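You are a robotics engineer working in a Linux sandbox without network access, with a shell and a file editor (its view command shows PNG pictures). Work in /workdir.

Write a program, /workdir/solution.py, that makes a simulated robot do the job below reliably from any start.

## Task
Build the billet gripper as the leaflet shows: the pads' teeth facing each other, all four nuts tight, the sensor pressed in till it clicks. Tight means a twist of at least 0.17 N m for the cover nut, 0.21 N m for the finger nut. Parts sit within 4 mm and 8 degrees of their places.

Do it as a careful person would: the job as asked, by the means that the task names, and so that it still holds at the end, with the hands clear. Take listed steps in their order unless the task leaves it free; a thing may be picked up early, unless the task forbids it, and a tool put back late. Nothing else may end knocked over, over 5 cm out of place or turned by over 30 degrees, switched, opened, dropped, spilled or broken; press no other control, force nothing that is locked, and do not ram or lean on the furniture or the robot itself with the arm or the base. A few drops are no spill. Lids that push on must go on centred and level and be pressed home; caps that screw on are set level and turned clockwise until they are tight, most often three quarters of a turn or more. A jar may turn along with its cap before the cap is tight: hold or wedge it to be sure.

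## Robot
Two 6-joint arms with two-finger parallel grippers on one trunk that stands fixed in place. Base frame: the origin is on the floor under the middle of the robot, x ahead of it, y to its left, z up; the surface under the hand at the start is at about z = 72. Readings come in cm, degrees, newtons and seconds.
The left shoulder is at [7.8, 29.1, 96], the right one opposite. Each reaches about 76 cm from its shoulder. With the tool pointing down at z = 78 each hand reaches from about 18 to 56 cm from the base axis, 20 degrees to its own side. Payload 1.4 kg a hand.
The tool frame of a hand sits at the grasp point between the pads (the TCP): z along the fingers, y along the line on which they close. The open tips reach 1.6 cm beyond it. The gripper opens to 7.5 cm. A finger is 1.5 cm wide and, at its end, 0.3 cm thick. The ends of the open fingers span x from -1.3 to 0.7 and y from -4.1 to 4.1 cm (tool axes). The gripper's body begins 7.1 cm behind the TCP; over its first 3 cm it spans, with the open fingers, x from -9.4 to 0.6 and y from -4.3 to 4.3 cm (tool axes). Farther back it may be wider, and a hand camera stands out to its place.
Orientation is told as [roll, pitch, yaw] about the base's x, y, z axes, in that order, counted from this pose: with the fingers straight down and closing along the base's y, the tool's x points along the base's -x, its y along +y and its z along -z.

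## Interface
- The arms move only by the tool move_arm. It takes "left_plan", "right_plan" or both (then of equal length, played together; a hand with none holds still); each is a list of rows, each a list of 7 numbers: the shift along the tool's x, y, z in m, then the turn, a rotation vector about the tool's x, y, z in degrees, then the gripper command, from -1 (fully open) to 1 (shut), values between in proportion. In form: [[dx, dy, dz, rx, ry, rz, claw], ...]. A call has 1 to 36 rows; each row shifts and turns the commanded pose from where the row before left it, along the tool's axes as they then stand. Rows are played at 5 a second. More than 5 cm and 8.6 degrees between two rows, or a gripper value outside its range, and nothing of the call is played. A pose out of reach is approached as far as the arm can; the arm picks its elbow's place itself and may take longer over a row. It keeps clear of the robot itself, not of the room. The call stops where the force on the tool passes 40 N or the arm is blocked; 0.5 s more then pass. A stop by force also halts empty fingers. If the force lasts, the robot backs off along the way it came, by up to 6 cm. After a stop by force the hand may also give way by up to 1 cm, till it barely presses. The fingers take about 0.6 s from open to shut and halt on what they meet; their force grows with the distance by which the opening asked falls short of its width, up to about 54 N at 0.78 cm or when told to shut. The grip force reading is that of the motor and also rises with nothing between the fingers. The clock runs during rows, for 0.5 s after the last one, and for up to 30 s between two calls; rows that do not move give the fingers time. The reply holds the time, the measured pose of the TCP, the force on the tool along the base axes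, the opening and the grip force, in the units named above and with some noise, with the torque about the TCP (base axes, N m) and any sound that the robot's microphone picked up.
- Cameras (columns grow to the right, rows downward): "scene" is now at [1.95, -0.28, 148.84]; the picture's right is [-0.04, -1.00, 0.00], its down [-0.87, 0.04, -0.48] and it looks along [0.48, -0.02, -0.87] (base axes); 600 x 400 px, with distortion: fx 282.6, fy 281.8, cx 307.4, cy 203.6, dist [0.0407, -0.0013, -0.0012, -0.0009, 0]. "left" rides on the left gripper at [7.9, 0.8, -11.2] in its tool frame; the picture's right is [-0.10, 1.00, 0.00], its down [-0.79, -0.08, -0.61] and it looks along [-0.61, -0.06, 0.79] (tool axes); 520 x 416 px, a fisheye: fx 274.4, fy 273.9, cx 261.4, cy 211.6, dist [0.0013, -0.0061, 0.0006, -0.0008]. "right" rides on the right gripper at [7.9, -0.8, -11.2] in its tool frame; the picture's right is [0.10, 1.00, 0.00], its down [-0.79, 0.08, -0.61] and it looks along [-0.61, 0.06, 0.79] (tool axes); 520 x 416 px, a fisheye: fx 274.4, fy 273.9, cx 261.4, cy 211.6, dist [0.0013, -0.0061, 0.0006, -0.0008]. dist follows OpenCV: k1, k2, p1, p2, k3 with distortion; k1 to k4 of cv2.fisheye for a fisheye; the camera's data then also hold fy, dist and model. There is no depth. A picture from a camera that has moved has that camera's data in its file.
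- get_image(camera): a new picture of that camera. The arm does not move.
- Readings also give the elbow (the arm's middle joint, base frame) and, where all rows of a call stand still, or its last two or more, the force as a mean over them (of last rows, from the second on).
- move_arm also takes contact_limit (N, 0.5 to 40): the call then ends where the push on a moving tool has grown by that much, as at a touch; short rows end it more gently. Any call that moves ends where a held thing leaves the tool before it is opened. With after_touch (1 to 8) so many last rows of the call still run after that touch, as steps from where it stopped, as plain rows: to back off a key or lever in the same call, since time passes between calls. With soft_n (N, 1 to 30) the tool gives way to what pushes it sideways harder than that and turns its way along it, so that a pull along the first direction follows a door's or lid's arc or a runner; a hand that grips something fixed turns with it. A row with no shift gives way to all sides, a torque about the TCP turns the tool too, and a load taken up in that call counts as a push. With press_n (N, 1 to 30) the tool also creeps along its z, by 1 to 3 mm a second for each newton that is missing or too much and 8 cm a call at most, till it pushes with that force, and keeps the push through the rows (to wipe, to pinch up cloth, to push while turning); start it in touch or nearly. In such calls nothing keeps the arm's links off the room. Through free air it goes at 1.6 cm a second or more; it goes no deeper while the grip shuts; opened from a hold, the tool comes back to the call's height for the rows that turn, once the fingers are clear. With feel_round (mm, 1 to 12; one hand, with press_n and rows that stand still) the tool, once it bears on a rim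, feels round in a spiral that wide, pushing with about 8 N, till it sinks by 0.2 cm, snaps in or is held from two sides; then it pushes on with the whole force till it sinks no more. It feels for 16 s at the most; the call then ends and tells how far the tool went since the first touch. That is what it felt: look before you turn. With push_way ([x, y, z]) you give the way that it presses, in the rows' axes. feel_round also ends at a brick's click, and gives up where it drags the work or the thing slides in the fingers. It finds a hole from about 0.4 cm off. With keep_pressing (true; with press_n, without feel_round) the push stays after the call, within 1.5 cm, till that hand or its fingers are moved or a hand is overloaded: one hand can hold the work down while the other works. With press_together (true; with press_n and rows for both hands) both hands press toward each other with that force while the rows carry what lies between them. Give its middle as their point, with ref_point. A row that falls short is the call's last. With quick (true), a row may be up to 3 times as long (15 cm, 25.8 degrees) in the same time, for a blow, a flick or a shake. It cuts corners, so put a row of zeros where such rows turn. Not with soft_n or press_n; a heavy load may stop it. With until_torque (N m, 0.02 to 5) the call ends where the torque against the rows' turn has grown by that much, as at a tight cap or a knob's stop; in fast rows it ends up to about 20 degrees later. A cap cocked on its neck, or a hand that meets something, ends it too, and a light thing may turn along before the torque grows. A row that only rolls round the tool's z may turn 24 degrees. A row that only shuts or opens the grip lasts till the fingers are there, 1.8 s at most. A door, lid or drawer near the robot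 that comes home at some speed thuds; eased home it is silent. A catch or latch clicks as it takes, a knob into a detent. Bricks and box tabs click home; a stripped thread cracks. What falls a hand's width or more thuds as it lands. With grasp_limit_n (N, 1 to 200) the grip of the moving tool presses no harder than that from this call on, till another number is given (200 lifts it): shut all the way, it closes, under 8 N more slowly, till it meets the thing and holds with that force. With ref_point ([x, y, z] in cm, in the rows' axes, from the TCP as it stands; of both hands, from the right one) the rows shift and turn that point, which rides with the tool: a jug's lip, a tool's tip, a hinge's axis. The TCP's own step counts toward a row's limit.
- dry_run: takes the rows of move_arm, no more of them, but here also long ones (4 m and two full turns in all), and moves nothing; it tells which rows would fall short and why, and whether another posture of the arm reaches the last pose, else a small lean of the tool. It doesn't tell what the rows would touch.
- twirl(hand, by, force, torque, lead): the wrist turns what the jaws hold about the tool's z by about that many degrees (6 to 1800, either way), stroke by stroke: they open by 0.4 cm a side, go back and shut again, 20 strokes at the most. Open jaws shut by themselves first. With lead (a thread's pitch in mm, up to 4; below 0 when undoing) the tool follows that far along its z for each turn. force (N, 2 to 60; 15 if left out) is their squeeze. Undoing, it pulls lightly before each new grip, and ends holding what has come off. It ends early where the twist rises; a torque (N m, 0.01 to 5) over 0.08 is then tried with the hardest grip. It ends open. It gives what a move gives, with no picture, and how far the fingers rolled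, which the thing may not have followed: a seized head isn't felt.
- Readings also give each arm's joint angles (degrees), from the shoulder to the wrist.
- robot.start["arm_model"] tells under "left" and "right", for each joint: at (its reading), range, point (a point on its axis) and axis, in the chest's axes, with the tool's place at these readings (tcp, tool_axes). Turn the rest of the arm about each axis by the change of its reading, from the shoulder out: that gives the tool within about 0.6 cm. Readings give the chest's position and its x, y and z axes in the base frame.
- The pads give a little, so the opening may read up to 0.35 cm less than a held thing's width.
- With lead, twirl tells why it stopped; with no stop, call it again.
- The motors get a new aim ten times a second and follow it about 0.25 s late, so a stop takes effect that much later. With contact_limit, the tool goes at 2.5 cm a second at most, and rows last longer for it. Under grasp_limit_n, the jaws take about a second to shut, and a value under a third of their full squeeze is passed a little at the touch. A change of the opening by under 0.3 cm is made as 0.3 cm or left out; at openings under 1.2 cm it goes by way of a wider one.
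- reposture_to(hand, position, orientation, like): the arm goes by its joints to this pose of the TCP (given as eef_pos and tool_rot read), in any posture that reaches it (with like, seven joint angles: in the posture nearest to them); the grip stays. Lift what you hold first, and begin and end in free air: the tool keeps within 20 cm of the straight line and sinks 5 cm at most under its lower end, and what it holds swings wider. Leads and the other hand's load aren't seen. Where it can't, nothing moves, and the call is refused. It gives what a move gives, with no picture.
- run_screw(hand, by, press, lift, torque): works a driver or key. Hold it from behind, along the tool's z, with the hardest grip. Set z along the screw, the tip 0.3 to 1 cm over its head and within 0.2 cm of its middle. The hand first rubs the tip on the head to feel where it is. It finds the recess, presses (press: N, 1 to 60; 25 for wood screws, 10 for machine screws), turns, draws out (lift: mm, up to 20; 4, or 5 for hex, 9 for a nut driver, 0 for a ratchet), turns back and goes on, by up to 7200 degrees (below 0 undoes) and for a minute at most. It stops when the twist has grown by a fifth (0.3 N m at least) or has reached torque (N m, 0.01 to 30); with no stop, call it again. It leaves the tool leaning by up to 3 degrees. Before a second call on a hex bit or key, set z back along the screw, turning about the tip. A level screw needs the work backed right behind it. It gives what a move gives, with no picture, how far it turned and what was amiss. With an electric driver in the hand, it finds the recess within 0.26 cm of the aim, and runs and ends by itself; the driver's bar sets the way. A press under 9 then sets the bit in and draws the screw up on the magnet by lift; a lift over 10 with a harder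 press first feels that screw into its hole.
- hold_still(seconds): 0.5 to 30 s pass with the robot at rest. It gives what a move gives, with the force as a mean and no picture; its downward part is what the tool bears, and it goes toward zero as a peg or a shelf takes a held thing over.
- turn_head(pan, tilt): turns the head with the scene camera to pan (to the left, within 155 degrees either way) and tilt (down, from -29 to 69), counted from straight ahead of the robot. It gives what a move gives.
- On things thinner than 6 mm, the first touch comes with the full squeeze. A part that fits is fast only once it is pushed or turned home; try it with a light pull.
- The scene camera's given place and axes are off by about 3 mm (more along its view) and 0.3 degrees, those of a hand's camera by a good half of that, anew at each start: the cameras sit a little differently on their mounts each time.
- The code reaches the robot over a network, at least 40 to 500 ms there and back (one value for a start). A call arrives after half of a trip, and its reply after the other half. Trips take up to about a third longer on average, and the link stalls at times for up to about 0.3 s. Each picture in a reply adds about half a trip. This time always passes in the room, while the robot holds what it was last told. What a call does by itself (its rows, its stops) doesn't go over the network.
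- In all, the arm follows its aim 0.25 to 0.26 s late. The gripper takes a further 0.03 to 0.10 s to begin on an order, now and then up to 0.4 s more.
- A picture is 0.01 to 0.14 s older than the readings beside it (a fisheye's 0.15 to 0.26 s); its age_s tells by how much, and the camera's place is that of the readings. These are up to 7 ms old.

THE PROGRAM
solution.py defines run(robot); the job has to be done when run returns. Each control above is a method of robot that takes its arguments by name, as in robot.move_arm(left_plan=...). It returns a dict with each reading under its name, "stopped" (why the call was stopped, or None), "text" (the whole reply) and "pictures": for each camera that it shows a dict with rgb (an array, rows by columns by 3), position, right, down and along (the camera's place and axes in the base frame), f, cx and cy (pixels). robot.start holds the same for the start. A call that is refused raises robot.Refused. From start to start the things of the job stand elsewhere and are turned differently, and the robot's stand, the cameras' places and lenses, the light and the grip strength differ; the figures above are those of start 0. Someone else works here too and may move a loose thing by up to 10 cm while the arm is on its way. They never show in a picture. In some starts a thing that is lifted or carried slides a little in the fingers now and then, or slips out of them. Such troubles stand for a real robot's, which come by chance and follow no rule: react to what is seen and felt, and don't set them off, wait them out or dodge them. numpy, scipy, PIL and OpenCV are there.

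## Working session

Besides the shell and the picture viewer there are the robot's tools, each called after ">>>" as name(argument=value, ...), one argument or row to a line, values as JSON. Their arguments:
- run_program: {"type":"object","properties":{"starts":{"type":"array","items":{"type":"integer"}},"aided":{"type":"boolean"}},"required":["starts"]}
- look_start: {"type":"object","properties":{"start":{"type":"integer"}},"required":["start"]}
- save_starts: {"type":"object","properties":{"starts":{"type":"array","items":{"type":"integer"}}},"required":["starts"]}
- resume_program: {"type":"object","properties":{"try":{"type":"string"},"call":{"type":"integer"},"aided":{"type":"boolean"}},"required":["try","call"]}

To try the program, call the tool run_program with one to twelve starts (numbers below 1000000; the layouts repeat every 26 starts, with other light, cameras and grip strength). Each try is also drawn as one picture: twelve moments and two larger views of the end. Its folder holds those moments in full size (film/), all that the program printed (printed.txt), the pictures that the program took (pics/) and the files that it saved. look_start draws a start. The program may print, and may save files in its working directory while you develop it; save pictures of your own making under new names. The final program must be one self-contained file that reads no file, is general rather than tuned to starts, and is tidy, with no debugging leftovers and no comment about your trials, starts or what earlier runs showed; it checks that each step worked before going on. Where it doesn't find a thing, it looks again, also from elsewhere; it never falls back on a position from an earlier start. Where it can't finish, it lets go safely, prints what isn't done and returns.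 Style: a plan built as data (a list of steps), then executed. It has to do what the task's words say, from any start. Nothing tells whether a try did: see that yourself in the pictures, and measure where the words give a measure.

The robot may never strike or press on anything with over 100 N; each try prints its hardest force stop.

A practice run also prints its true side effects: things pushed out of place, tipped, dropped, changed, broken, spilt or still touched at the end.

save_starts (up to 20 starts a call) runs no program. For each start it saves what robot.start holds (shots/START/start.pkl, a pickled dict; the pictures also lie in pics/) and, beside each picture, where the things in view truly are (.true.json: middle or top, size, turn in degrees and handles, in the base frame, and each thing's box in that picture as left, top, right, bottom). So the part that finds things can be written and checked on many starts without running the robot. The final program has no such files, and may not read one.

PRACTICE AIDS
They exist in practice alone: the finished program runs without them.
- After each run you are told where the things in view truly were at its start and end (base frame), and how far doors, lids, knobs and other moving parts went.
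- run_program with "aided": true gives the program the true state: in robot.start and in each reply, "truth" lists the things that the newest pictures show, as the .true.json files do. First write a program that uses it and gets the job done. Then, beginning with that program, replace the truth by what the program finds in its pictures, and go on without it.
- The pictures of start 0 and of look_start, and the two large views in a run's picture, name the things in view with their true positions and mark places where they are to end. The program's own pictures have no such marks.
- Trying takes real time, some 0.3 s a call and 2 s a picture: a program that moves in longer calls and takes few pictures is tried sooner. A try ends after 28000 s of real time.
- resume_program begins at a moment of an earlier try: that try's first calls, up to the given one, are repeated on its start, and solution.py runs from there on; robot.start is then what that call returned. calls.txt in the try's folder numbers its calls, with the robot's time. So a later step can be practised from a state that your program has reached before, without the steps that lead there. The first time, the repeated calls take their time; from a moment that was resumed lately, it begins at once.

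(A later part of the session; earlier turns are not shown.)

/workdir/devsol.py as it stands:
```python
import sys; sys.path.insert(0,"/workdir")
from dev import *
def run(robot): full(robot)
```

```bash
cd /workdir; cat src/7_fit.py
```

```text
# ---------------------------------------------------------------- handling the parts

SPOTS = np.mgrid[-0.7:0.71:0.035, -0.7:0.71:0.035].reshape(2, -1).T
SUPPORT_PLAY = spread(0.15, 0.06, 0, 0, 0, 0.7)


def place_in_housing(step):
    """Where the leaflet shows a step's part."""
    supports = [other for other in STEPS if other.name == step.support]
    return place_in_housing(supports[0]) @ step.seat if supports else step.seat


class Aim:
    """A held part and the seat that it is meant for."""

    def __init__(self, arm, support, seat, planned):
        self.arm, self.thing, self.support, self.viewers, self.marks = arm, arm.load, support, [arm], []
        self.rim, self.drift, self.chances = -np.inf, np.zeros(3), None
        self.relative = min((seat @ turn('z', spin) for spin in self.thing.kind.spins),
                            key=lambda relative: gap(support.pose @ relative, planned)[1])

    def seat(self):
        return self.support.pose @ self.relative

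    def tool(self, height, x=0.0, y=0.0):
        """The tool pose that holds the part so far over and beside its seat."""
        return shift(x, y, height) @ self.seat() @ inverse(self.thing.pose)

    def nose(self):
        return apply(self.thing.pose, self.thing.kind.nose)

    def off(self):
        """How far the part's nose is from its seat, and the part's turn from there in degrees."""
        return -self.arm.miss(self.tool(0), self.nose()) / [1, 1, 1, RAD, RAD, RAD]

    def arc(self, level):
        """If the shoulder alone lowers the part to a level: its turn, the part's x, y and heading there,
        and how these follow the wrist's three joints."""
        J = jacobian(self.arm.side, self.arm.true_joints(), self.nose())
        J[3:] /= RAD
        off, slope = self.off(), J[:, 1] / J[2, 1]
        return ((level - off[2]) / J[2, 1], (off + slope * (level - off[2]))[[0, 1, 5]],
                (J - np.outer(slope, J[2]))[[0, 1, 5], 3:])

    def steer(self, level, spot):
        """Turns the wrist until the shoulder's arc would take the part to this spot of the level."""
        arm = self.arm
        within = np.array([0.05, 0.05, 99 if self.thing.kind.spins == ROUND else 5 / self.thing.kind.size.max()])
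        for k in range(5):
            _, landing, J = self.arc(level)
            miss, J = (np.r_[spot, 0] - self.drift - landing) / within, J / within[:, None]
            if np.linalg.norm(miss) < 1 + 0.2 * k:
                return
            used = [0, 1, 2] if abs(miss[2]) > 0.7 else [0, 1]
            change = np.zeros(6)
            change[3:][used] = np.linalg.lstsq(J[:, used], miss, rcond=None)[0]
            change[3:] *= np.linalg.norm(J * change[3:], axis=0) > 0.6
            arm.nudge(change)

    def swing(self, level, pace=0.4):
        """Takes the part to a level with the shoulder, the wrist resting in the middle of its friction."""
        arm, change = self.arm, np.zeros(6)
        change[1] = self.arc(level)[0]
        taut = np.where([0, 1, 0, 1, 1, 1], arm.q + arm.trail(arm.q, np.sign(change)), arm.command)
        rows = 1 + int(abs(change[1]) / pace)
        arm.play(*(taut + change * k / rows for k in range(rows + 1)))

    def poise(self, level):
        """Holds the part square, a little over a level, with the joints relaxed, and weighs where its seat may be."""
        self.arm.settle(self.tool(level + 0.6), self.nose(), (0.25, 0.3, 0.8), tries=2)
        self.arm.play(self.arm.q + self.arm.trail(self.arm.q, 0))
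        knowledge, nose = self.arm.knowledge, pose(apply(self.seat(), self.thing.kind.nose))
        J = (adjoint(inverse(nose)) @ (knowledge.frame(self.thing)[1] - knowledge.frame(self.support)[1]))[:2]
        doubt = J @ knowledge.doubt @ J.T + 0.08 ** 2 * np.eye(2)
        trace('poise', np.sqrt(np.diag(doubt)))
        self.rim, self.chances = -np.inf, (1 + (SPOTS @ np.linalg.inv(doubt) * SPOTS).sum(1) / 5) ** -3

    def tap(self, level, spot=None):
        """Lifts the part clear of all that it has touched, lowers it on a spot or the likeliest one, and tells where it stops."""
        clear = max(level, self.rim)
        for _ in range(3):
            if self.off()[2] < clear + 0.25:
                self.swing(clear + 0.6, 1)
        spot = SPOTS[self.chances.argmax()] if spot is None else spot
        self.steer(level, spot)
        meant = self.arc(level)[1]
        self.swing(level - 0.8)
        stop = self.off()[:3]
        trace('tap', spot, meant, self.arc(level)[1], self.off())
        self.drift += 0.4 * (np.clip(self.arc(level)[1] - meant, -0.5, 0.5) - self.drift)
        self.chances *= 1 - 0.9 * np.exp(-((SPOTS - stop[:2]) ** 2).sum(1) / 0.12 ** 2)
        self.rim = max(self.rim, stop[2])
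        return stop


class Fitter(Bench):
    """Fetches the parts and fits them."""

    def __init__(self, robot):
        super().__init__(robot)
        self.built = {}

    def seat(self, step):
        return self.built[step.support].pose @ step.seat

    # -------- choosing

    def free_spots(self, thing, rests, berth=0.0, count=10):
        """For each rest: poses on the bare table, clear of everything else, in which a thing could be set down."""
        kind = thing.kind
        taken = np.zeros(EXTENT, np.uint8)
        for other in self.standing():
            if other is not thing:
                fill(taken, cells(apply(other.pose, other.kind.shape.corners())), 1)
        fill(taken, cells(apply(self.housing.pose, square(-9.5 - berth, 5.5 + berth, -12 - berth, 12 + berth, 0))), 1)
        width = cv2.distanceTransform((self.top & (taken == 0)).astype(np.uint8), cv2.DIST_L2, 5) * CELL
        points, clear = places()[::4, ::4].reshape(-1, 3), width[::4, ::4].ravel()
        size = np.ptp(apply(rests[-1], kind.shape.corners()), axis=0)[:2]
        reach = np.array([np.linalg.norm((points - shoulder(arm.side))[:, :2], axis=1) for arm in self.arms])
        merit = np.minimum(clear - np.hypot(*size) / 2, 4) - 0.15 * np.abs(reach.min(0) - 38) \
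            - 0.3 * np.maximum(reach.max(0) - 54, 0) * (reach.max(0) < 66)
        merit[(clear < size.min() / 2 + 2) | (points[:, 0] < 22)] = -np.inf
        spots = []
        while len(spots) < count / len(rests) ** 0.5 and np.isfinite(merit.max()):
            spots.append(points[merit.argmax()])
            merit[np.linalg.norm(points - spots[-1], axis=1) < 8] = -np.inf

        def fits(T):
            return width[tuple(np.clip(cells(apply(T, kind.shape.points[::4])), 0, EXTENT - 1).astype(int).T)].min() > 1.3

        sites = [[shift(*spot[:2], self.table()) @ turn('z', heading) @ rest
                  for spot in spots for heading in range(0, kind.period(rest), 10 if size.max() > 15 else 20) or [0]] for rest in rests]
        return list(filter(None, (list(filter(fits, poses)) for poses in sites)))

    def plan(self, thing, step, favourite=None):
        obstacles = self.obstacles(thing)
        carry = plan_carry(thing, self.seat(step), step.rise, [], self.arms, obstacles, favourite)
        if carry is None or carry.cost > 7:
            carry = plan_carry(thing, self.seat(step), step.rise,
                               self.free_spots(thing, thing.kind.way_up(thing.pose)), self.arms, obstacles, favourite)
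        return carry

    def choose(self, step):
        """The part that is easiest to bring to its seat, and the first carry. Where there is none, it makes way for one."""
        for k in range(7):
            self.search(step.kind, self.needed(step.kind) if k else 1)
            carries = [(thing, carry) for thing in self.spares(step.kind) if (carry := self.plan(thing, step))]
            if carries:
                return min(carries, key=lambda pair: pair[1].cost)
            if k == 0:
                for thing in self.spares(step.kind):
                    self.upset.add(thing.kind)
                    self.inspect_any(thing.centre())
            elif not (k < 3 and self.make_room(step.kind) or any(map(self.shove, self.spares(step.kind)))):
                break
        raise Trouble('no %s is within reach' % step.kind.name)

    def search(self, kind, count):
        """Looks for missing things with the head, then with the hands: first where the head's view is blocked."""
        if len(self.spares(kind)) >= count:
            return
        hidden = self.allowed & ~self.survey()
        points = places()[::32, ::32][self.allowed[::32, ::32]]
        dark = cv2.GaussianBlur(hidden.astype(np.float32), (0, 0), 20)[::32, ::32][self.allowed[::32, ::32]]
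        merit = np.minimum(dark, 0.15) - np.linalg.norm(points - self.housing.centre(), axis=1) / 200
        if kind in self.last_seen:
            merit += 0.5 * ramp(np.linalg.norm((points - self.last_seen[kind])[:, :2], axis=1), 25, 0)
        while len(self.spares(kind)) < count and np.isfinite(merit.max()):
            point = points[merit.argmax()]
            merit[np.linalg.norm(points - point, axis=1) < (13 if self.inspect_any(point) else 1)] = -np.inf
        if not self.spares(kind):
            raise Trouble('no %s is to be seen' % kind.name)

    def inspect_any(self, point):
        """Looks at a place with the nearer hand that can; tells whether one could."""
        for arm in sorted(self.arms, key=lambda arm: np.linalg.norm(shoulder(arm.side) - point)):
            try:
                return self.inspect(arm, point, arm.tool())
            except Trouble:
                continue
        return None

    # -------- picking up and setting down

    def inspect(self, arm, point, then, across=np.zeros(3)):
        """Looks closely, from well above and across a direction, at what lies round a point."""
        tools, costs = (np.concatenate(parts) for parts in zip(*(self.viewpoints(arm, point, d) for d in (21, 26, 32, 39))))
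        if not len(tools):
            raise Trouble('the %s hand cannot get a view' % arm.name)
        rays = (tools @ arm.mount)[:, :3, 3] - point
        distance = np.linalg.norm(rays, axis=1)
        detour = np.abs(arm.joints_at(tools) - arm.joints_at(then)).max(1)
        sight = self.obstacles(*self.loose()).above(point + rays[:, None] * np.linspace(0.08, 0.6, 20)[:, None], 0.8).min(1)
        arm.claw = -1.0
        self.travel(arm, tools[np.argmin(0.5 * costs + detour / 30 + distance / 8 + 8 * ramp(rays[:, 2] / distance, 0.8, 0.2)
                                         + 5 * ramp(sight, 1, -2) + 8 * np.abs(rays @ across) / distance)])
        picture, _ = self.look(arm)
        self.take_stock(picture, point, 17)
        return picture

    def reach(self, arm, goal, within):
        """Goes down to a pose from just above it; after a miss once more, allowing for the miss."""
        allowance = np.array([0, 0, 0.15])
        for _ in range(2):
            arm.glide(pose(allowance) @ goal)
            first = arm.miss(goal, (0, 0, TIP))[:3]
            if np.linalg.norm(first) > 1:
                break
            arm.settle(goal, within=within, tries=3)
            if np.abs(arm.miss(goal, (0, 0, TIP))[:3]).max() < within[1] + 0.22:
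                return
            trace('reach again', first, arm.miss(goal, (0, 0, TIP))[:3])
            allowance += 0.7 * first
            arm.glide(self.over(arm, goal, 1.8), wait=1)
        arm.resync()
        arm.bar(goal)
        raise Trouble('the %s hand does not get down to its place' % arm.name)

    def gone(self, arm, thing):
        """Looks at a thing; tells whether its place is in view and it is not there."""
        picture, (seen,) = self.look(arm, thing)
        points = apply(inverse(self.camera(picture)) @ thing.pose, thing.kind.shape.points)
        return not seen and picture.shows(points, thing).mean() > 0.5

    def pick(self, thing, carry):
        """Takes hold of a thing and lifts it; tells whether it was still where it had been seen."""
        arm, grasp = carry.arm, carry.grasp
        relative = inverse(thing.pose) @ carry.source.tool
        arm.open_to(max(carry.source.opening, 4.5) if self.obstacles().clearance(
            (shift(z=2.5) @ carry.source.tool)[None], 4.5) > 0.5 else carry.source.opening)
        self.travel(arm, self.over(arm, carry.source.tool, 2.5))
        if self.gone(arm, thing) or gap(thing.pose @ relative, carry.source.tool)[0] > 1:
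            return False
        arm.open_to(carry.source.opening)
        arm.settle(self.over(arm, thing.pose @ relative, 2.2), within=(0.12, 0.4, 2.0))
        if self.gone(arm, thing):
            return False
        meant = thing.pose @ relative
        self.reach(arm, meant, (0.08, 0.1, 1.5))
        trace('pick miss', arm.miss(meant, (0, 0, TIP)) * [1, 1, 1, 57, 57, 57])
        arm.set_jaws(0)
        trace('closed', arm.opening, grasp.grip.width)
        if not -0.45 < arm.opening - grasp.grip.width < 0.25:
            thing.missed.append(grasp.grip)
            arm.set_jaws(carry.source.opening)
            self.withdraw(arm)
            return False
        swung = 1 + abs(grasp.grip.skew) / 4
        self.knowledge.hold(thing, arm, meant, grasp.held, spread(0.07 * swung, 0.02, 0.07 * swung, 0.5, 0.7 * swung, 0.5))
        arm.load, arm.width = thing, arm.opening
        self.withdraw(arm, 2.5)
        self.check_load(arm)
        return True

    def withdraw(self, arm, height=3.0):
        why = arm.glide(self.over(arm, arm.tool(), height), wait=2)
        if why:
            raise Trouble('the %s hand was stopped: %s' % (arm.name, why))

    def check_load(self, arm, *others, viewer=None):
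        """Measures the held thing, allowing for more slip if it is not where it was; tells whether it was seen."""
        thing = arm.load
        if arm.opening < arm.width - 0.3:
            raise Trouble('the %s has slipped out of the hand' % thing.kind.name)
        picture, _ = self.look(viewer or arm, *others)
        for slip in (0, 0.1, 0.4):
            self.knowledge.loosen(thing, spread(slip, 0, slip, 0, 25 * slip, 0))
            seen = self.measure(picture, thing)
            if seen is not False:
                return bool(seen)
        return False

    def let_go(self, arm, opening):
        arm.load = None
        arm.resync()
        arm.set_jaws(opening)

    def set_down(self, arm, target):
        thing = arm.load
        self.travel(arm, shift(z=3) @ target.thing @ inverse(thing.pose))
        self.check_load(arm)
        goal = target.thing @ inverse(thing.pose)
        arm.glide(shift(z=0.5) @ goal)
        arm.glide(shift(z=-0.15) @ goal, pace=0.1)
        where = thing.world()
        self.let_go(arm, target.opening)
        self.put(thing, where, 0.2)
        self.withdraw(arm)

    def take(self, thing, carry, plan):
        """Looks closely at a thing, plans again with what that shows, and picks it up; gives the carry if it worked."""
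        self.last_seen[thing.kind] = thing.centre()
        picture = self.inspect(carry.arm, thing.centre(), carry.source.tool)
        if thing in self.loose() and thing.kind.attitude(thing.pose):
            picture = self.inspect(carry.arm, thing.centre(), carry.source.tool, thing.pose[:3, 2] * (1 - UP))
        carry = thing in self.loose() and self.measure(picture, thing) and plan(carry.arm)
        trace('carry', thing.kind.name, *((carry.arm.name, carry.cost, 'final' if carry.final else 'relay', carry.grasp.grip, tilt_of(carry.source.tool), tilt_of(carry.target.tool)) if carry else ['none']))
        if carry and self.pick(thing, carry):
            return carry
        self.upset.add(thing.kind)
        return None

    def fetch(self, step):
        """Gets a part into a hand that can take it to its seat."""
        for _ in range(12):
            thing, carry = self.choose(step)
            carry = self.take(thing, carry, lambda arm: self.plan(thing, step, arm))
            if carry and carry.final:
                return carry
            if carry:
                self.set_down(carry.arm, carry.target)
        raise Trouble('the %s could not be picked up' % step.kind.name)

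    def hemmed_in(self, kind, earlier):
        """The spare parts near the housing that would be hard to reach once these steps are done."""
        coming = [Thing(step.kind, pose(off) @ self.housing.pose @ place_in_housing(step), None)
                  for step in earlier for off in circle(0, 0, 1, 0, 4)]
        later = Obstacles([self.housing] + coming, self.wall, self.table())
        return [thing for thing in self.spares(kind)
                if np.linalg.norm(thing.centre() - self.housing.centre()) < 22 + kind.size.max() / 2
                and min(site_costs(kind, [thing.pose], arm, grasps(kind), later, 2.5)[0].min() for arm in self.arms) > 3]

    def move_aside(self, thing):
        """Sets a part down well away from the housing and from the others; tells whether that could be planned."""
        step = next(step for step in STEPS[::-1] if step.kind is thing.kind)

        def plan(favourite=None):
            return plan_carry(thing, self.housing.pose @ place_in_housing(step), step.rise,
                              self.free_spots(thing, thing.kind.way_up(thing.pose), 6), self.arms,
                              self.obstacles(thing), favourite, aside=True)

        planned = plan()
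        if planned and (carry := self.take(thing, planned, plan)):
            self.set_down(carry.arm, carry.target)
        return bool(planned)

    def make_room(self, kind):
        """Moves aside a part that lies next to a spare one of this kind; tells whether there was one."""
        for thing in self.spares(kind):
            others = [other for part in PARTS for other in self.spares(part) if other is not thing]
            distances = [np.linalg.norm(apply(other.pose, other.kind.shape.points) - thing.centre(), axis=1).min() for other in others]
            for k in np.argsort(distances):
                if distances[k] < 9 + kind.size.max() / 2 and self.move_aside(others[k]):
                    return True
        return False

    def shove(self, thing):
        """Pushes a thing that cannot be picked up to a better place; tells whether that could be planned."""
        ways = [way for length in (3, 5, 8) for way in circle(0, 0, length, 0, 18)
                if self.top[tuple(np.clip(cells(thing.centre() + way * (1 + 3 / length)), 0, EXTENT - 1).astype(int))]]
        planned = plan_shove(thing, ways, self.arms, self.obstacles(thing), self.obstacles())
        if not planned:
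            return False
        (arm, start, stroke), before = planned, thing.centre()
        trace('shove', arm.name, apply(start, (0, 0, 1.6)) - before, stroke, np.arccos(-start[2, 2]) / RAD)
        arm.open_to(0)
        self.travel(arm, self.over(arm, start, 2.5))
        if not self.gone(arm, thing):
            start = shift(*(thing.centre() - before)[:2]) @ start
            arm.settle(self.over(arm, start, 2), within=(0.15, 0.4, 2))
            start = shift(z=-np.clip(self.obstacles(thing).clearance(start[None], 0)[0] - 0.2, 0, 1)) @ start
            arm.glide(start)
            trace('behind', arm.miss(start, (0, 0, 1.6))[:3])
            arm.glide(pose(stroke) @ start, pace=0.12, wait=2)
            trace('shoved', arm.miss(pose(stroke) @ start, (0, 0, 1.6))[:3], arm.reply[arm.name + '_force'])
            arm.glide(pose(stroke * (1 - 0.5 / np.linalg.norm(stroke)) + 0.5 * UP) @ start)
            self.withdraw(arm, 4)
        self.upset.add(thing.kind)
        self.inspect_any(before + stroke / 2)
        return True

    def clear_for(self, steps):
        """Finds all the parts, and moves aside those that the growing assembly would put out of reach."""
        for k, step in enumerate(steps):
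            if step.kind in (later.kind for later in steps[k + 1:]):
                continue
            self.search(step.kind, step.kind.count)
            for _ in range(4 if k else 0):
                for thing in self.hemmed_in(step.kind, steps[:k])[-1:]:
                    if not self.move_aside(thing):
                        self.inspect_any(thing.centre())

    def put_back(self, arm):
        """Sets whatever a hand holds down on a free spot."""
        thing, held, options = arm.load, inverse(arm.load.pose), []
        grasp = Grasp(held, held, arm.width, Grip(None, 0, arm.width))
        for spots in self.free_spots(thing, thing.kind.rests, count=25):
            raised = [shift(z=0.4) @ spot for spot in spots]
            costs, spins, openings = site_costs(thing.kind, raised, arm, [grasp], self.obstacles(), 3.0)
            options += [(cost + 2 * thing.kind.attitude(spot) + np.linalg.norm(spot[:3, 3] - thing.centre()) / 30,
                         Stop(spot @ spin, None, opening))
                        for cost, spot, spin, opening in zip(costs[:, 0], spots, spins[:, 0], openings[:, 0]) if np.isfinite(cost)]
        if not options:
            raise Trouble('there is no place for the %s' % thing.kind.name)
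        self.set_down(arm, min(options, key=lambda option: option[0])[1])

    def recover(self):
        """After a mishap: takes the hands clear, empties them and looks at everything anew."""
        for arm in self.arms:
            arm.resync()
            if arm.load:
                self.upset.add(arm.load.kind)
            if arm.load and arm.opening < arm.width - 0.3:
                self.last_seen[arm.load.kind] = arm.tool()[:3, 3]
                self.knowledge.things.remove(arm.load)
                arm.load = None
            if not arm.load and arm.claw > 0.9:
                arm.set_jaws(arm.opening + 1.0)
            if self.obstacles().clearance(arm.tool()[None], arm.opening, 1.2)[0] < 4:
                self.withdraw(arm, 4)
        if all(arm.out() for arm in self.arms):
            self.park(*self.arms)
        for arm in self.arms:
            if arm.load:
                self.put_back(arm)
        self.survey()

    # -------- fitting

    def call_witness(self, arm, point):
        """Brings the other hand's camera to see the held part from another side; lists that arm if it can."""
        other, thing = self.other(arm), arm.load
        tools, costs = (np.concatenate(parts) for parts in zip(*(self.viewpoints(other, point, d) for d in (20, 24, 29, 35, 42))))
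        rays = point - (tools @ other.mount)[:, :3, 3]
        distance = np.linalg.norm(rays, axis=1)
        own = (point - (arm.tool() @ arm.mount)[:3, 3])[:2]
        across = np.abs(rays[:, 0] * own[1] - rays[:, 1] * own[0]) / np.linalg.norm(own) / distance
        merit = 6 * np.minimum(across, 0.75) - distance / 6 - 0.4 * costs
        hand, points = gripper_shape(arm.opening), apply(thing.pose, thing.kind.shape.points[::3])
        options = []
        for k in np.argsort(-merit)[:250]:
            if len(options) < 25 and self.apart(other, other.joints_at(tools[k])) > APART + 1:
                eye = apply(inverse(arm.tool()), (tools[k] @ other.mount)[:3, 3])
                options.append((merit[k] - 4 * hand.hides(points, eye, 0.1).mean(), k))
        for _, k in sorted(options, reverse=True)[:8]:
            if self.route(other, tools[k])[1] > APART:
                self.travel(other, tools[k], beside=True)
                return [other]
        return []

    def watch(self, aim_at):
        """Measures the held part and its support with both hands' cameras; tells whether one of them saw the part."""
        seen = [self.check_load(aim_at.arm, *aim_at.marks, viewer=viewer) for viewer in aim_at.viewers]
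        trace('watch', seen, aim_at.off())
        return any(seen)

    def line_up(self, step, arm, planned):
        """Holds the part over its seat and measures both, from two sides where the other hand can help."""
        thing, support = arm.load, self.built[step.support]
        aim_at = Aim(arm, support, step.seat, planned)
        if support is not self.housing:
            riders = [self.built[step.clamps]] if step.clamps else []
            self.knowledge.loosen(support, SUPPORT_PLAY, *riders)
            aim_at.marks = [support, *riders]
        self.travel(arm, aim_at.tool(step.rise + 1.4))
        trace('hover', aim_at.off())
        self.watch(aim_at)
        aim_at.viewers += self.call_witness(arm, apply(thing.world(), thing.kind.nose))
        self.watch(aim_at)
        spare = [aim_at.tool(height, x, y) for height in (step.rise + 1, -1) for x, y, _ in circle(0, 0, 1.5, 0, 4)]
        spare = [q for q in arm.joints_at(np.array(spare)) if np.isfinite(q).all()]
        if aim_at.viewers[1:] and not arm.gets_past(spare):
            trace('witness goes')
            self.park(aim_at.viewers.pop())
        arm.glide(aim_at.tool(step.rise + 0.7), wait=2)
        if not self.watch(aim_at):
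            raise Trouble('the %s is not seen in the hand' % thing.kind.name)
        return aim_at

    def insert(self, step, aim_at, short):
        """Taps the part on the rim till it sinks, and works it down to this height over its seat; tells whether it got there."""
        arm, level = aim_at.arm, step.rise
        for taps in (14, 8, 8):
            aim_at.poise(level)
            if not any(aim_at.tap(level)[2] < level - 0.3 for _ in range(taps)):
                break
            while aim_at.off()[2] > short + 0.15:
                before = aim_at.off()[2]
                arm.glide(aim_at.tool(max(before - 1.5, short - 0.4)), pace=0.12)
                trace('down', aim_at.off())
                if aim_at.off()[2] > before - 1:
                    break
            for force in ((0, 0, -4), (-1.5, 0, -5), (1.5, 0, -5)):
                if aim_at.off()[2] > short + 0.25:
                    arm.push(self.housing.pose[:3, :3] @ force, aim_at.nose())
                    trace('pushed', aim_at.off())
            if abs(aim_at.off()[2] - short) > 0.25:
                self.knowledge.loosen(arm.load, spread(0.2, 0, 0.2, 0, 2, 0))
                self.watch(aim_at)
            level = aim_at.off()[2]
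            if level < short + 0.25:
                if np.linalg.norm(aim_at.off()[:2]) > 0.2:
                    arm.play(arm.q + arm.trail(arm.q, 0))
                    arm.settle(aim_at.tool(level), aim_at.nose(), (0.12, 0.3, 2), tries=3)
                    trace('centred', aim_at.off())
                return True
        return False

    def settle_in(self, thing, height=0.0, lean=0.2, play=1.0):
        """Notes that a fitted part is so far over its seat, and how far it may lean and have turned."""
        self.knowledge.lay(thing, shift(z=height) @ self.seat(thing.step),
                           spread(0.06, 0.06, 0.06 + lean / 30, lean, lean, play), self.built[thing.step.support])

    def leave(self, step, carry, height=0.0):
        arm, thing = carry.arm, carry.arm.load
        self.let_go(arm, carry.target.opening)
        thing.fitted, thing.step, self.built[step.name] = True, step, thing
        self.settle_in(thing, height, thing.kind.lean)
        self.withdraw(arm, step.rise + 0.3)
        if not self.confirm(arm, thing):
            self.last_seen[thing.kind] = thing.centre()
            self.upset.add(thing.kind)
            self.knowledge.things.remove(self.built.pop(step.name))
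            raise Trouble('the %s is not in its place' % step.name)

    def reclaim(self, step, height):
        """Whether the step's part is on its seat: fitted before, or lost over it and seen to have landed there."""
        point = apply(self.seat(step), step.kind.nose)
        if step.name not in self.built and np.linalg.norm(self.last_seen.get(step.kind, np.inf) - point) < 6:
            picture = self.inspect_any(point)
            thing = self.knowledge.add(step.kind, self.seat(step))
            thing.fitted, thing.step = True, step
            self.settle_in(thing, height, max(thing.kind.lean, 1))
            if picture and self.confirm(picture.arm, thing):
                self.built[step.name] = thing
            else:
                self.knowledge.things.remove(thing)
        return step.name in self.built

    def confirm(self, arm, thing):
        """Whether a fitted part is seen where it should be, from here or from two other sides."""
        point, eyes = apply(thing.pose, thing.kind.nose), []
        while not self.look(arm, thing)[1][0]:
            if len(eyes) == 2:
                return False
            eyes.append((arm.tool() @ arm.mount)[:3, 3])
            tools, costs = (np.concatenate(parts) for parts in zip(*(self.viewpoints(arm, point, d) for d in (19, 23, 28))))
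            places = (tools @ arm.mount)[:, :3, 3]
            novelty = np.minimum(np.linalg.norm(places[:, None] - eyes, axis=2).min(1), 12)
            arm.claw = -1.0
            self.travel(arm, tools[np.argmax(novelty - costs - np.linalg.norm(places - point, axis=1) / 2 + places[:, 2] / 4)])
        return True
```

```bash
cd /workdir; cat src/8_nuts.py src/9_steps.py
```

```text
# ---------------------------------------------------------------- nuts

TURNS = 6.2
PITCH = {COVER_NUT: 0.1, FINGER_NUT: 0.125}


class Stroke:
    """A hand's hold on a nut, and the headings through which it can turn it clockwise."""

    def __init__(self, arm, held, headings, costs, seat):
        self.arm, self.held, self.headings, self.costs, self.seat = arm, held, headings, costs, seat

    def tool(self, heading, height):
        return pose(self.seat()[:3, 3] + height * UP) @ turn('z', heading) @ self.held

    def sweep(self, start, end, height, lag=(0, 0, 0)):
        way = np.linspace(start, end, 2 + int(abs(end - start) / 7.6))[1:]
        why = self.arm.follow(*(self.arm.reading_for(pose(lag) @ self.tool(heading, height)) for heading in way))
        if why:
            raise Trouble('the %s hand was stopped: %s' % (self.arm.name, why))


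def plan_stroke(holds, span, seat, rise, obstacles):
    """Of these arms and tool poses in the nut's frame, the one that turns the nut far with little strain."""
    headings, best = np.arange(180, -181, -5), (-np.inf, None)
    for arm, held in holds:
        tools = np.array([pose(seat()[:3, 3]) @ turn('z', heading) @ held for heading in headings])
        costs = posture_cost(arm, tools, rise, 3.0)
        free = costs < 6
        free[free] = obstacles.clearance(tools[free], span + 0.9) > 0.02
        for limit in (1.5, 2, 2.5, 3, 4, 6):
            for first, last in np.flatnonzero(np.diff(np.r_[0, free & (costs < limit), 0])).reshape(-1, 2):
                merit = min(5 * (last - first - 1), 170) - 20 * limit
                if merit > best[0] and last - first > 5:
                    best = merit, Stroke(arm, held, headings[first:last], costs[first:last], seat)
    if best[1] is None:
        raise Trouble('there is no room to turn the nut')
    return best[1]


class Builder(Fitter):
    """Does the steps of the plan."""

    def get_ready(self):
        self.survey()
        self.built['housing'] = self.housing
        for arm in self.arms:
            self.calibrate(arm)
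            self.park(arm)
        trace('done', self, 0)

    def finish(self):
        """Leaves the hands empty and clear of the work."""
        try:
            if any(arm.load or arm.claw > 0.9 for arm in self.arms):
                self.recover()
            self.park(*self.arms)
        except (Trouble, ValueError, self.robot.Refused) as trouble:
            print('The hands could not be put away: %s.' % trouble)

    def place(self, step, short=0.0):
        """Lowers a part onto its seat, or till it is this far short of it."""
        if self.reclaim(step, short):
            return
        carry = self.fetch(step)
        for _ in range(3):
            if self.insert(step, self.line_up(step, carry.arm, carry.target.thing), short + carry.grasp.grip.short):
                return self.leave(step, carry, short)
        raise Trouble('the %s does not go in' % step.name)

    def come_down(self, arm, thing, goal, opening):
        """Brings the open jaws down round a fitted part; `goal` gives the tool's pose from what is known by then."""
        arm.open_to(opening)
        self.travel(arm, shift(z=2.3) @ goal())
        self.look(arm, thing)
        arm.settle(shift(z=2) @ goal(), within=(0.15, 0.4, 2))
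        self.reach(arm, goal(), (0.15, 0.25, 2))

    def grip_fitted(self, thing, holds, width):
        """Grips a fitted part in the easiest and most upright of these ways; gives the arm."""
        obstacles, options, tools = self.obstacles(thing), [], thing.pose @ holds
        for arm in self.arms:
            costs = posture_cost(arm, tools, 2.5, 3.0) + np.abs(tilt_of(tools) - 10) / 8
            costs[obstacles.clearance(tools, width + 1.2) < 0.05] = np.inf
            options.append((costs.min(), arm.side, arm, holds[costs.argmin()]))
        cost, _, arm, held = min(options)
        trace('grip fitted', cost, arm.name, tilt_of(held))
        if not np.isfinite(cost):
            raise Trouble('the %s is out of reach' % thing.step.name)
        self.come_down(arm, thing, lambda: thing.pose @ held, width + 1.2)
        self.squeeze(arm, thing, width)
        return arm

    @staticmethod
    def squeeze(arm, thing, width, force=200):
        arm.set_jaws(0, grasp_limit_n=force)
        if not -0.45 < arm.opening - width < 0.25:
            raise Trouble('the jaws miss the %s' % thing.step.name)

    def fit_pad(self, step):
        """Puts a pad on its finger, and by the pad turns the finger back as far as its nut has dragged it round."""
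        self.place(step)
        pad, finger = self.built[step.name], self.built[step.support]
        holds = np.array([aim((0, 0, 1.1), heading, tilt) @ shift(z=-TIP) for heading in (90, -90) for tilt in range(-10, 56, 5)])
        for k in range(4):
            off = (inverse(self.housing.pose) @ pad.pose - place_in_housing(step))[1, 3]
            trace('pad off', off)
            if abs(off) < 0.2 + 0.04 * k:
                return
            arm = self.grip_fitted(pad, holds, 3.0)
            start, way = apply(arm.tool(), (0, 0, TIP)), -np.sign(off) * self.housing.pose[:3, 1]
            for force in np.arange(2, 14, 0.6):
                arm.push(force * way - 1.5 * UP)
                trace('straighten', force, apply(arm.tool(), (0, 0, TIP)) - start, arm.reply[arm.name + '_force'])
                if (apply(arm.tool(), (0, 0, TIP)) - start) @ way > abs(off) + 0.1 * (k + 1):
                    break
            arm.play(arm.q, pace=0.4)
            self.let_go(arm, 4.2)
            for thing, play in ((self.built[finger.step.support], 1.0), (finger, 2.0), (pad, 0.7)):
                self.settle_in(thing, 0, 0.4, play)
            self.withdraw(arm)
            if not self.confirm(arm, pad):
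                raise Trouble('the %s is not seen in its place' % step.name)
        raise Trouble('the %s stays off to one side' % step.name)

    def screw(self, step):
        """Puts a nut on its stud and tightens it."""
        if not self.reclaim(step, TURNS * PITCH[step.kind]):
            self.start_thread(step)
        self.tighten(step)

    @staticmethod
    def find_stud(aim_at, level):
        """Feels the stud's top with the nut held off centre, then taps about until the nut sinks lower than that."""
        aim_at.poise(level)
        felt = [aim_at.tap(level, (0, 0.4))]
        level = felt[0][2]
        for _ in range(24):
            felt.sort(key=lambda stop: stop[2])
            felt.append(aim_at.tap(level, felt.pop(0)[:2] if felt[0][2] < aim_at.rim - 0.24 else None))
            if felt[-1][2] < aim_at.rim - 0.24:
                return True
        return False

    def start_thread(self, step):
        carry = self.fetch(step)
        arm, nut, thread = carry.arm, carry.arm.load, TURNS * PITCH[step.kind]
        stroke = plan_stroke([(arm, inverse(nut.pose))], arm.width, lambda: shift(z=thread) @ self.seat(step), step.rise,
                             self.obstacles())
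        easiest = stroke.headings[np.argmin(stroke.costs - stroke.headings / 100)]
        trace('stroke', tilt_of(stroke.held), stroke.headings[[0, -1]], easiest)
        for _ in range(3):
            aim_at = self.line_up(step, arm, stroke.tool(easiest, 0) @ nut.pose)
            if self.find_stud(aim_at, step.rise):
                self.park(self.other(arm))
                stroke.held = inverse(nut.pose)
                stroke.sweep(easiest, stroke.headings[0], -0.4)
                stroke.sweep(*stroke.headings[[0, -1]], -0.6)
                low = aim_at.off()[2]
                trace('turned', aim_at.off())
                aim_at.swing(low + 1.5)
                trace('pulled', aim_at.off())
                if aim_at.off()[2] < low + 0.7:
                    return self.leave(step, carry, thread - 0.05)
            self.knowledge.loosen(nut, spread(0.3, 0, 0.3, 0, 2, 0))
        raise Trouble('the %s does not take the thread' % step.name)

    def tighten(self, step):
        nut, width, pitch = self.built[step.name], step.kind.grips[0].width, PITCH[step.kind]
        height = (inverse(self.seat(step)) @ nut.pose)[2, 3]
        self.settle_in(self.built[step.clamps], 0, 2)
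        holds = [(arm, shift(z=0.1) @ grasp.held) for arm in self.arms for grasp in grasps(step.kind) if -11 < tilt_of(grasp.held) < 56]
        stroke = plan_stroke(holds, width, lambda: self.seat(step), 2.5, self.obstacles(nut))
        arm, first, last = stroke.arm, stroke.headings[0], stroke.headings[-1]
        trace('stroke', arm.name, tilt_of(stroke.held), first, last, height)
        self.come_down(arm, nut, lambda: stroke.tool(first, height), width + 1.1)
        careful, firm, lag = 0, 0, np.zeros(3)
        for _ in range(int(10 * 360 / (first - last))):
            heading, force, tight = first, None, False
            while heading > last and not tight:
                if force != (200 if careful else 35):
                    force = 200 if careful else 35
                    self.squeeze(arm, nut, width, force)
                angle = min(heading - last, 4 if careful else max(15, 360 * (height / pitch - 0.7)))
                stroke.sweep(heading, heading - angle, height)
                heading, height = heading - angle, max(height - pitch * angle / 360, 0)
                trace('stroke', heading, height * 10, arm.opening, arm.twist(), arm.reply[arm.name + '_torque'], arm.miss(stroke.tool(heading, height), (0, 0, TIP))[:3])
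                firm += careful and arm.twist() > step.torque + 0.1
                tight = careful and arm.twist() > step.torque + (0.2 if firm < 12 else 0.1)
                careful = 6 if arm.twist() > 0.2 else max(careful - 1, 0)
                self.settle_in(nut, 0 if tight else height)
            self.let_go(arm, width + 1.1)
            if tight:
                self.settle_in(self.built[step.clamps], 0, 0.4, 2)
                self.withdraw(arm)
                if self.confirm(arm, nut):
                    return
                raise Trouble('the %s is stiff before it is down' % step.name)
            stroke.sweep(last, first, height, lag)
            lag += 0.7 * np.clip(arm.miss(stroke.tool(first, height), (0, 0, TIP))[:3], -0.4, 0.4)
            trace('start', arm.miss(stroke.tool(first, height), (0, 0, TIP))[:3])
            arm.settle(stroke.tool(first, height), within=(0.35, 0.4, 3), tries=3)
        raise Trouble('the %s does not get tight' % step.name)

    def press(self, step):
        """Stands the sensor in its bracket, then takes it from above and presses it in till it clicks."""
        self.place(step, 0.2)
        sensor, width = self.built[step.name], step.kind.grips[0].width
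        holds = [aim((0, 0, 4.1), heading, tilt) @ shift(z=-TIP) for heading in range(-180, 180, 10) for tilt in range(-10, 51, 5)]
        arm, clicked = self.grip_fitted(sensor, np.array(holds), width), False
        for force in range(4, 35, 3):
            arm.push(-force * UP)
            trace('push', force, arm.reply[arm.name + '_force'], arm.opening)
            if clicked:
                break
            clicked = 'snap' in arm.reply['text'] or 'click' in arm.reply['text']
        arm.play(arm.q, pace=0.4)
        self.let_go(arm, width + 1.2)
        self.settle_in(sensor, 0 if clicked else 0.2)
        self.withdraw(arm, 2.5)
        if not (clicked and self.confirm(arm, sensor)):
            raise Trouble('the sensor has not clicked in')

# ---------------------------------------------------------------- the plan

def at(x, y, z, heading=0):
    return shift(x, y, z) @ turn('z', heading)


# The seat is counted in the support's frame; `rise` is how far over it the part first meets the work.
Step = namedtuple('Step', 'name action kind support seat rise clamps torque', defaults=(None, 0))
STEPS = [
    Step('piston', Builder.place, PISTON, 'housing', at(0, 0, 2.7), 3.76),
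    Step('left slider', Builder.place, SLIDER, 'housing', at(0, 3.98, 4.5, 90), 1.96),
    Step('right slider', Builder.place, SLIDER, 'housing', at(0, -3.98, 4.5, 90), 1.96),
    Step('cover', Builder.place, COVER, 'housing', at(0, 0, 6.49, 90), 3.1),
    Step('left cover nut', Builder.screw, COVER_NUT, 'housing', at(0, 8.62, 7.5), 1.05, 'cover', 0.17),
    Step('right cover nut', Builder.screw, COVER_NUT, 'housing', at(0, -8.62, 7.5), 1.05, 'cover', 0.17),
    Step('left finger', Builder.place, FINGER, 'left slider', at(0, 3.96, 3.05, 180), 2.55),
    Step('right finger', Builder.place, FINGER, 'right slider', at(0, 3.96, 3.05, 180), 2.55),
    Step('left finger nut', Builder.screw, FINGER_NUT, 'left slider', at(0, 0, 4.55), 1.1, 'left finger', 0.21),
    Step('right finger nut', Builder.screw, FINGER_NUT, 'right slider', at(0, 0, 4.55), 1.1, 'right finger', 0.21),
    Step('left pad', Builder.fit_pad, PAD, 'left finger', at(0.41, -3.695, 0.55, 0), 1.15),
    Step('right pad', Builder.fit_pad, PAD, 'right finger', at(-0.41, -3.695, 0.55, 180), 1.15),
    Step('sensor', Builder.press, SENSOR, 'housing', at(-4.09, -8.22, 4.15), 1.69),
]


def persist(builder, action, tries=6):
    """Does something, and after each mishap tidies up and does it again."""
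    for k in range(tries):
        try:
            if k:
                builder.recover()
            return action()
        except (Trouble, ValueError, builder.robot.Refused) as trouble:
            print('Trouble: %s.' % trouble)
            trace('trouble', builder)
    raise Trouble('gave up after %d tries' % tries)


def run(robot):
    builder, todo = Builder(robot), list(STEPS)
    try:
        persist(builder, builder.get_ready)
        persist(builder, lambda: builder.clear_for(STEPS))
        while todo:
            persist(builder, lambda: todo[0].action(builder, todo[0]))
            print('Done: %s.' % todo.pop(0).name)
            trace('done', builder, len(STEPS) - len(todo))
    except Trouble as trouble:
        print('Not done: %s (%s).' % (', '.join(step.name for step in todo), trouble))
    builder.finish()
```

```bash
cd /workdir; sh build.sh; cp devsol.py solution.py; cat src/1_geo.py | head -60
```

```text
"""Builds the billet gripper as the leaflet shows.

The head camera finds the housing and the loose parts, the hand cameras measure them closely, and a
Kalman filter learns the errors of the arms from those pictures. Lengths are in cm, joint angles in
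degrees, poses are 4x4 matrices in the base frame.
"""
import time
from collections import namedtuple
from itertools import product

import cv2
import numpy as np
from scipy.spatial import ConvexHull
from scipy.spatial.transform import Rotation

TABLE = 72.0
UP = np.array([0.0, 0.0, 1.0])
RAD = np.pi / 180


def trace(*what):
    pass


class Trouble(Exception):
    """A step did not work out."""


# ---------------------------------------------------------------- rigid motions

def pose(place=(0, 0, 0), axes=np.eye(3)):
    T = np.eye(4)
    T[:3, :3], T[:3, 3] = axes, place
    return T


def shift(x=0.0, y=0.0, z=0.0):
    return pose((x, y, z))


def twist(v):
    """The pose that shifts by v[:3] and turns by the rotation vector v[3:]."""
    return pose(v[:3], cv2.Rodrigues(np.array(v[3:], float))[0])


def untwist(T):
    return np.r_[T[:3, 3], Rotation.from_matrix(T[:3, :3]).as_rotvec()]


def turn(axis, degrees):
    c, s = np.cos(degrees * RAD), np.sin(degrees * RAD)
    i, j = {'x': (1, 2), 'y': (2, 0), 'z': (0, 1)}[axis]
    T = np.zeros((*np.shape(c), 4, 4)) + np.eye(4)
    T[..., i, i], T[..., i, j], T[..., j, i], T[..., j, j] = c, -s, s, c
    return T


def inverse(T):
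    return pose(-T[:3, :3].T @ T[:3, 3], T[:3, :3].T)
```

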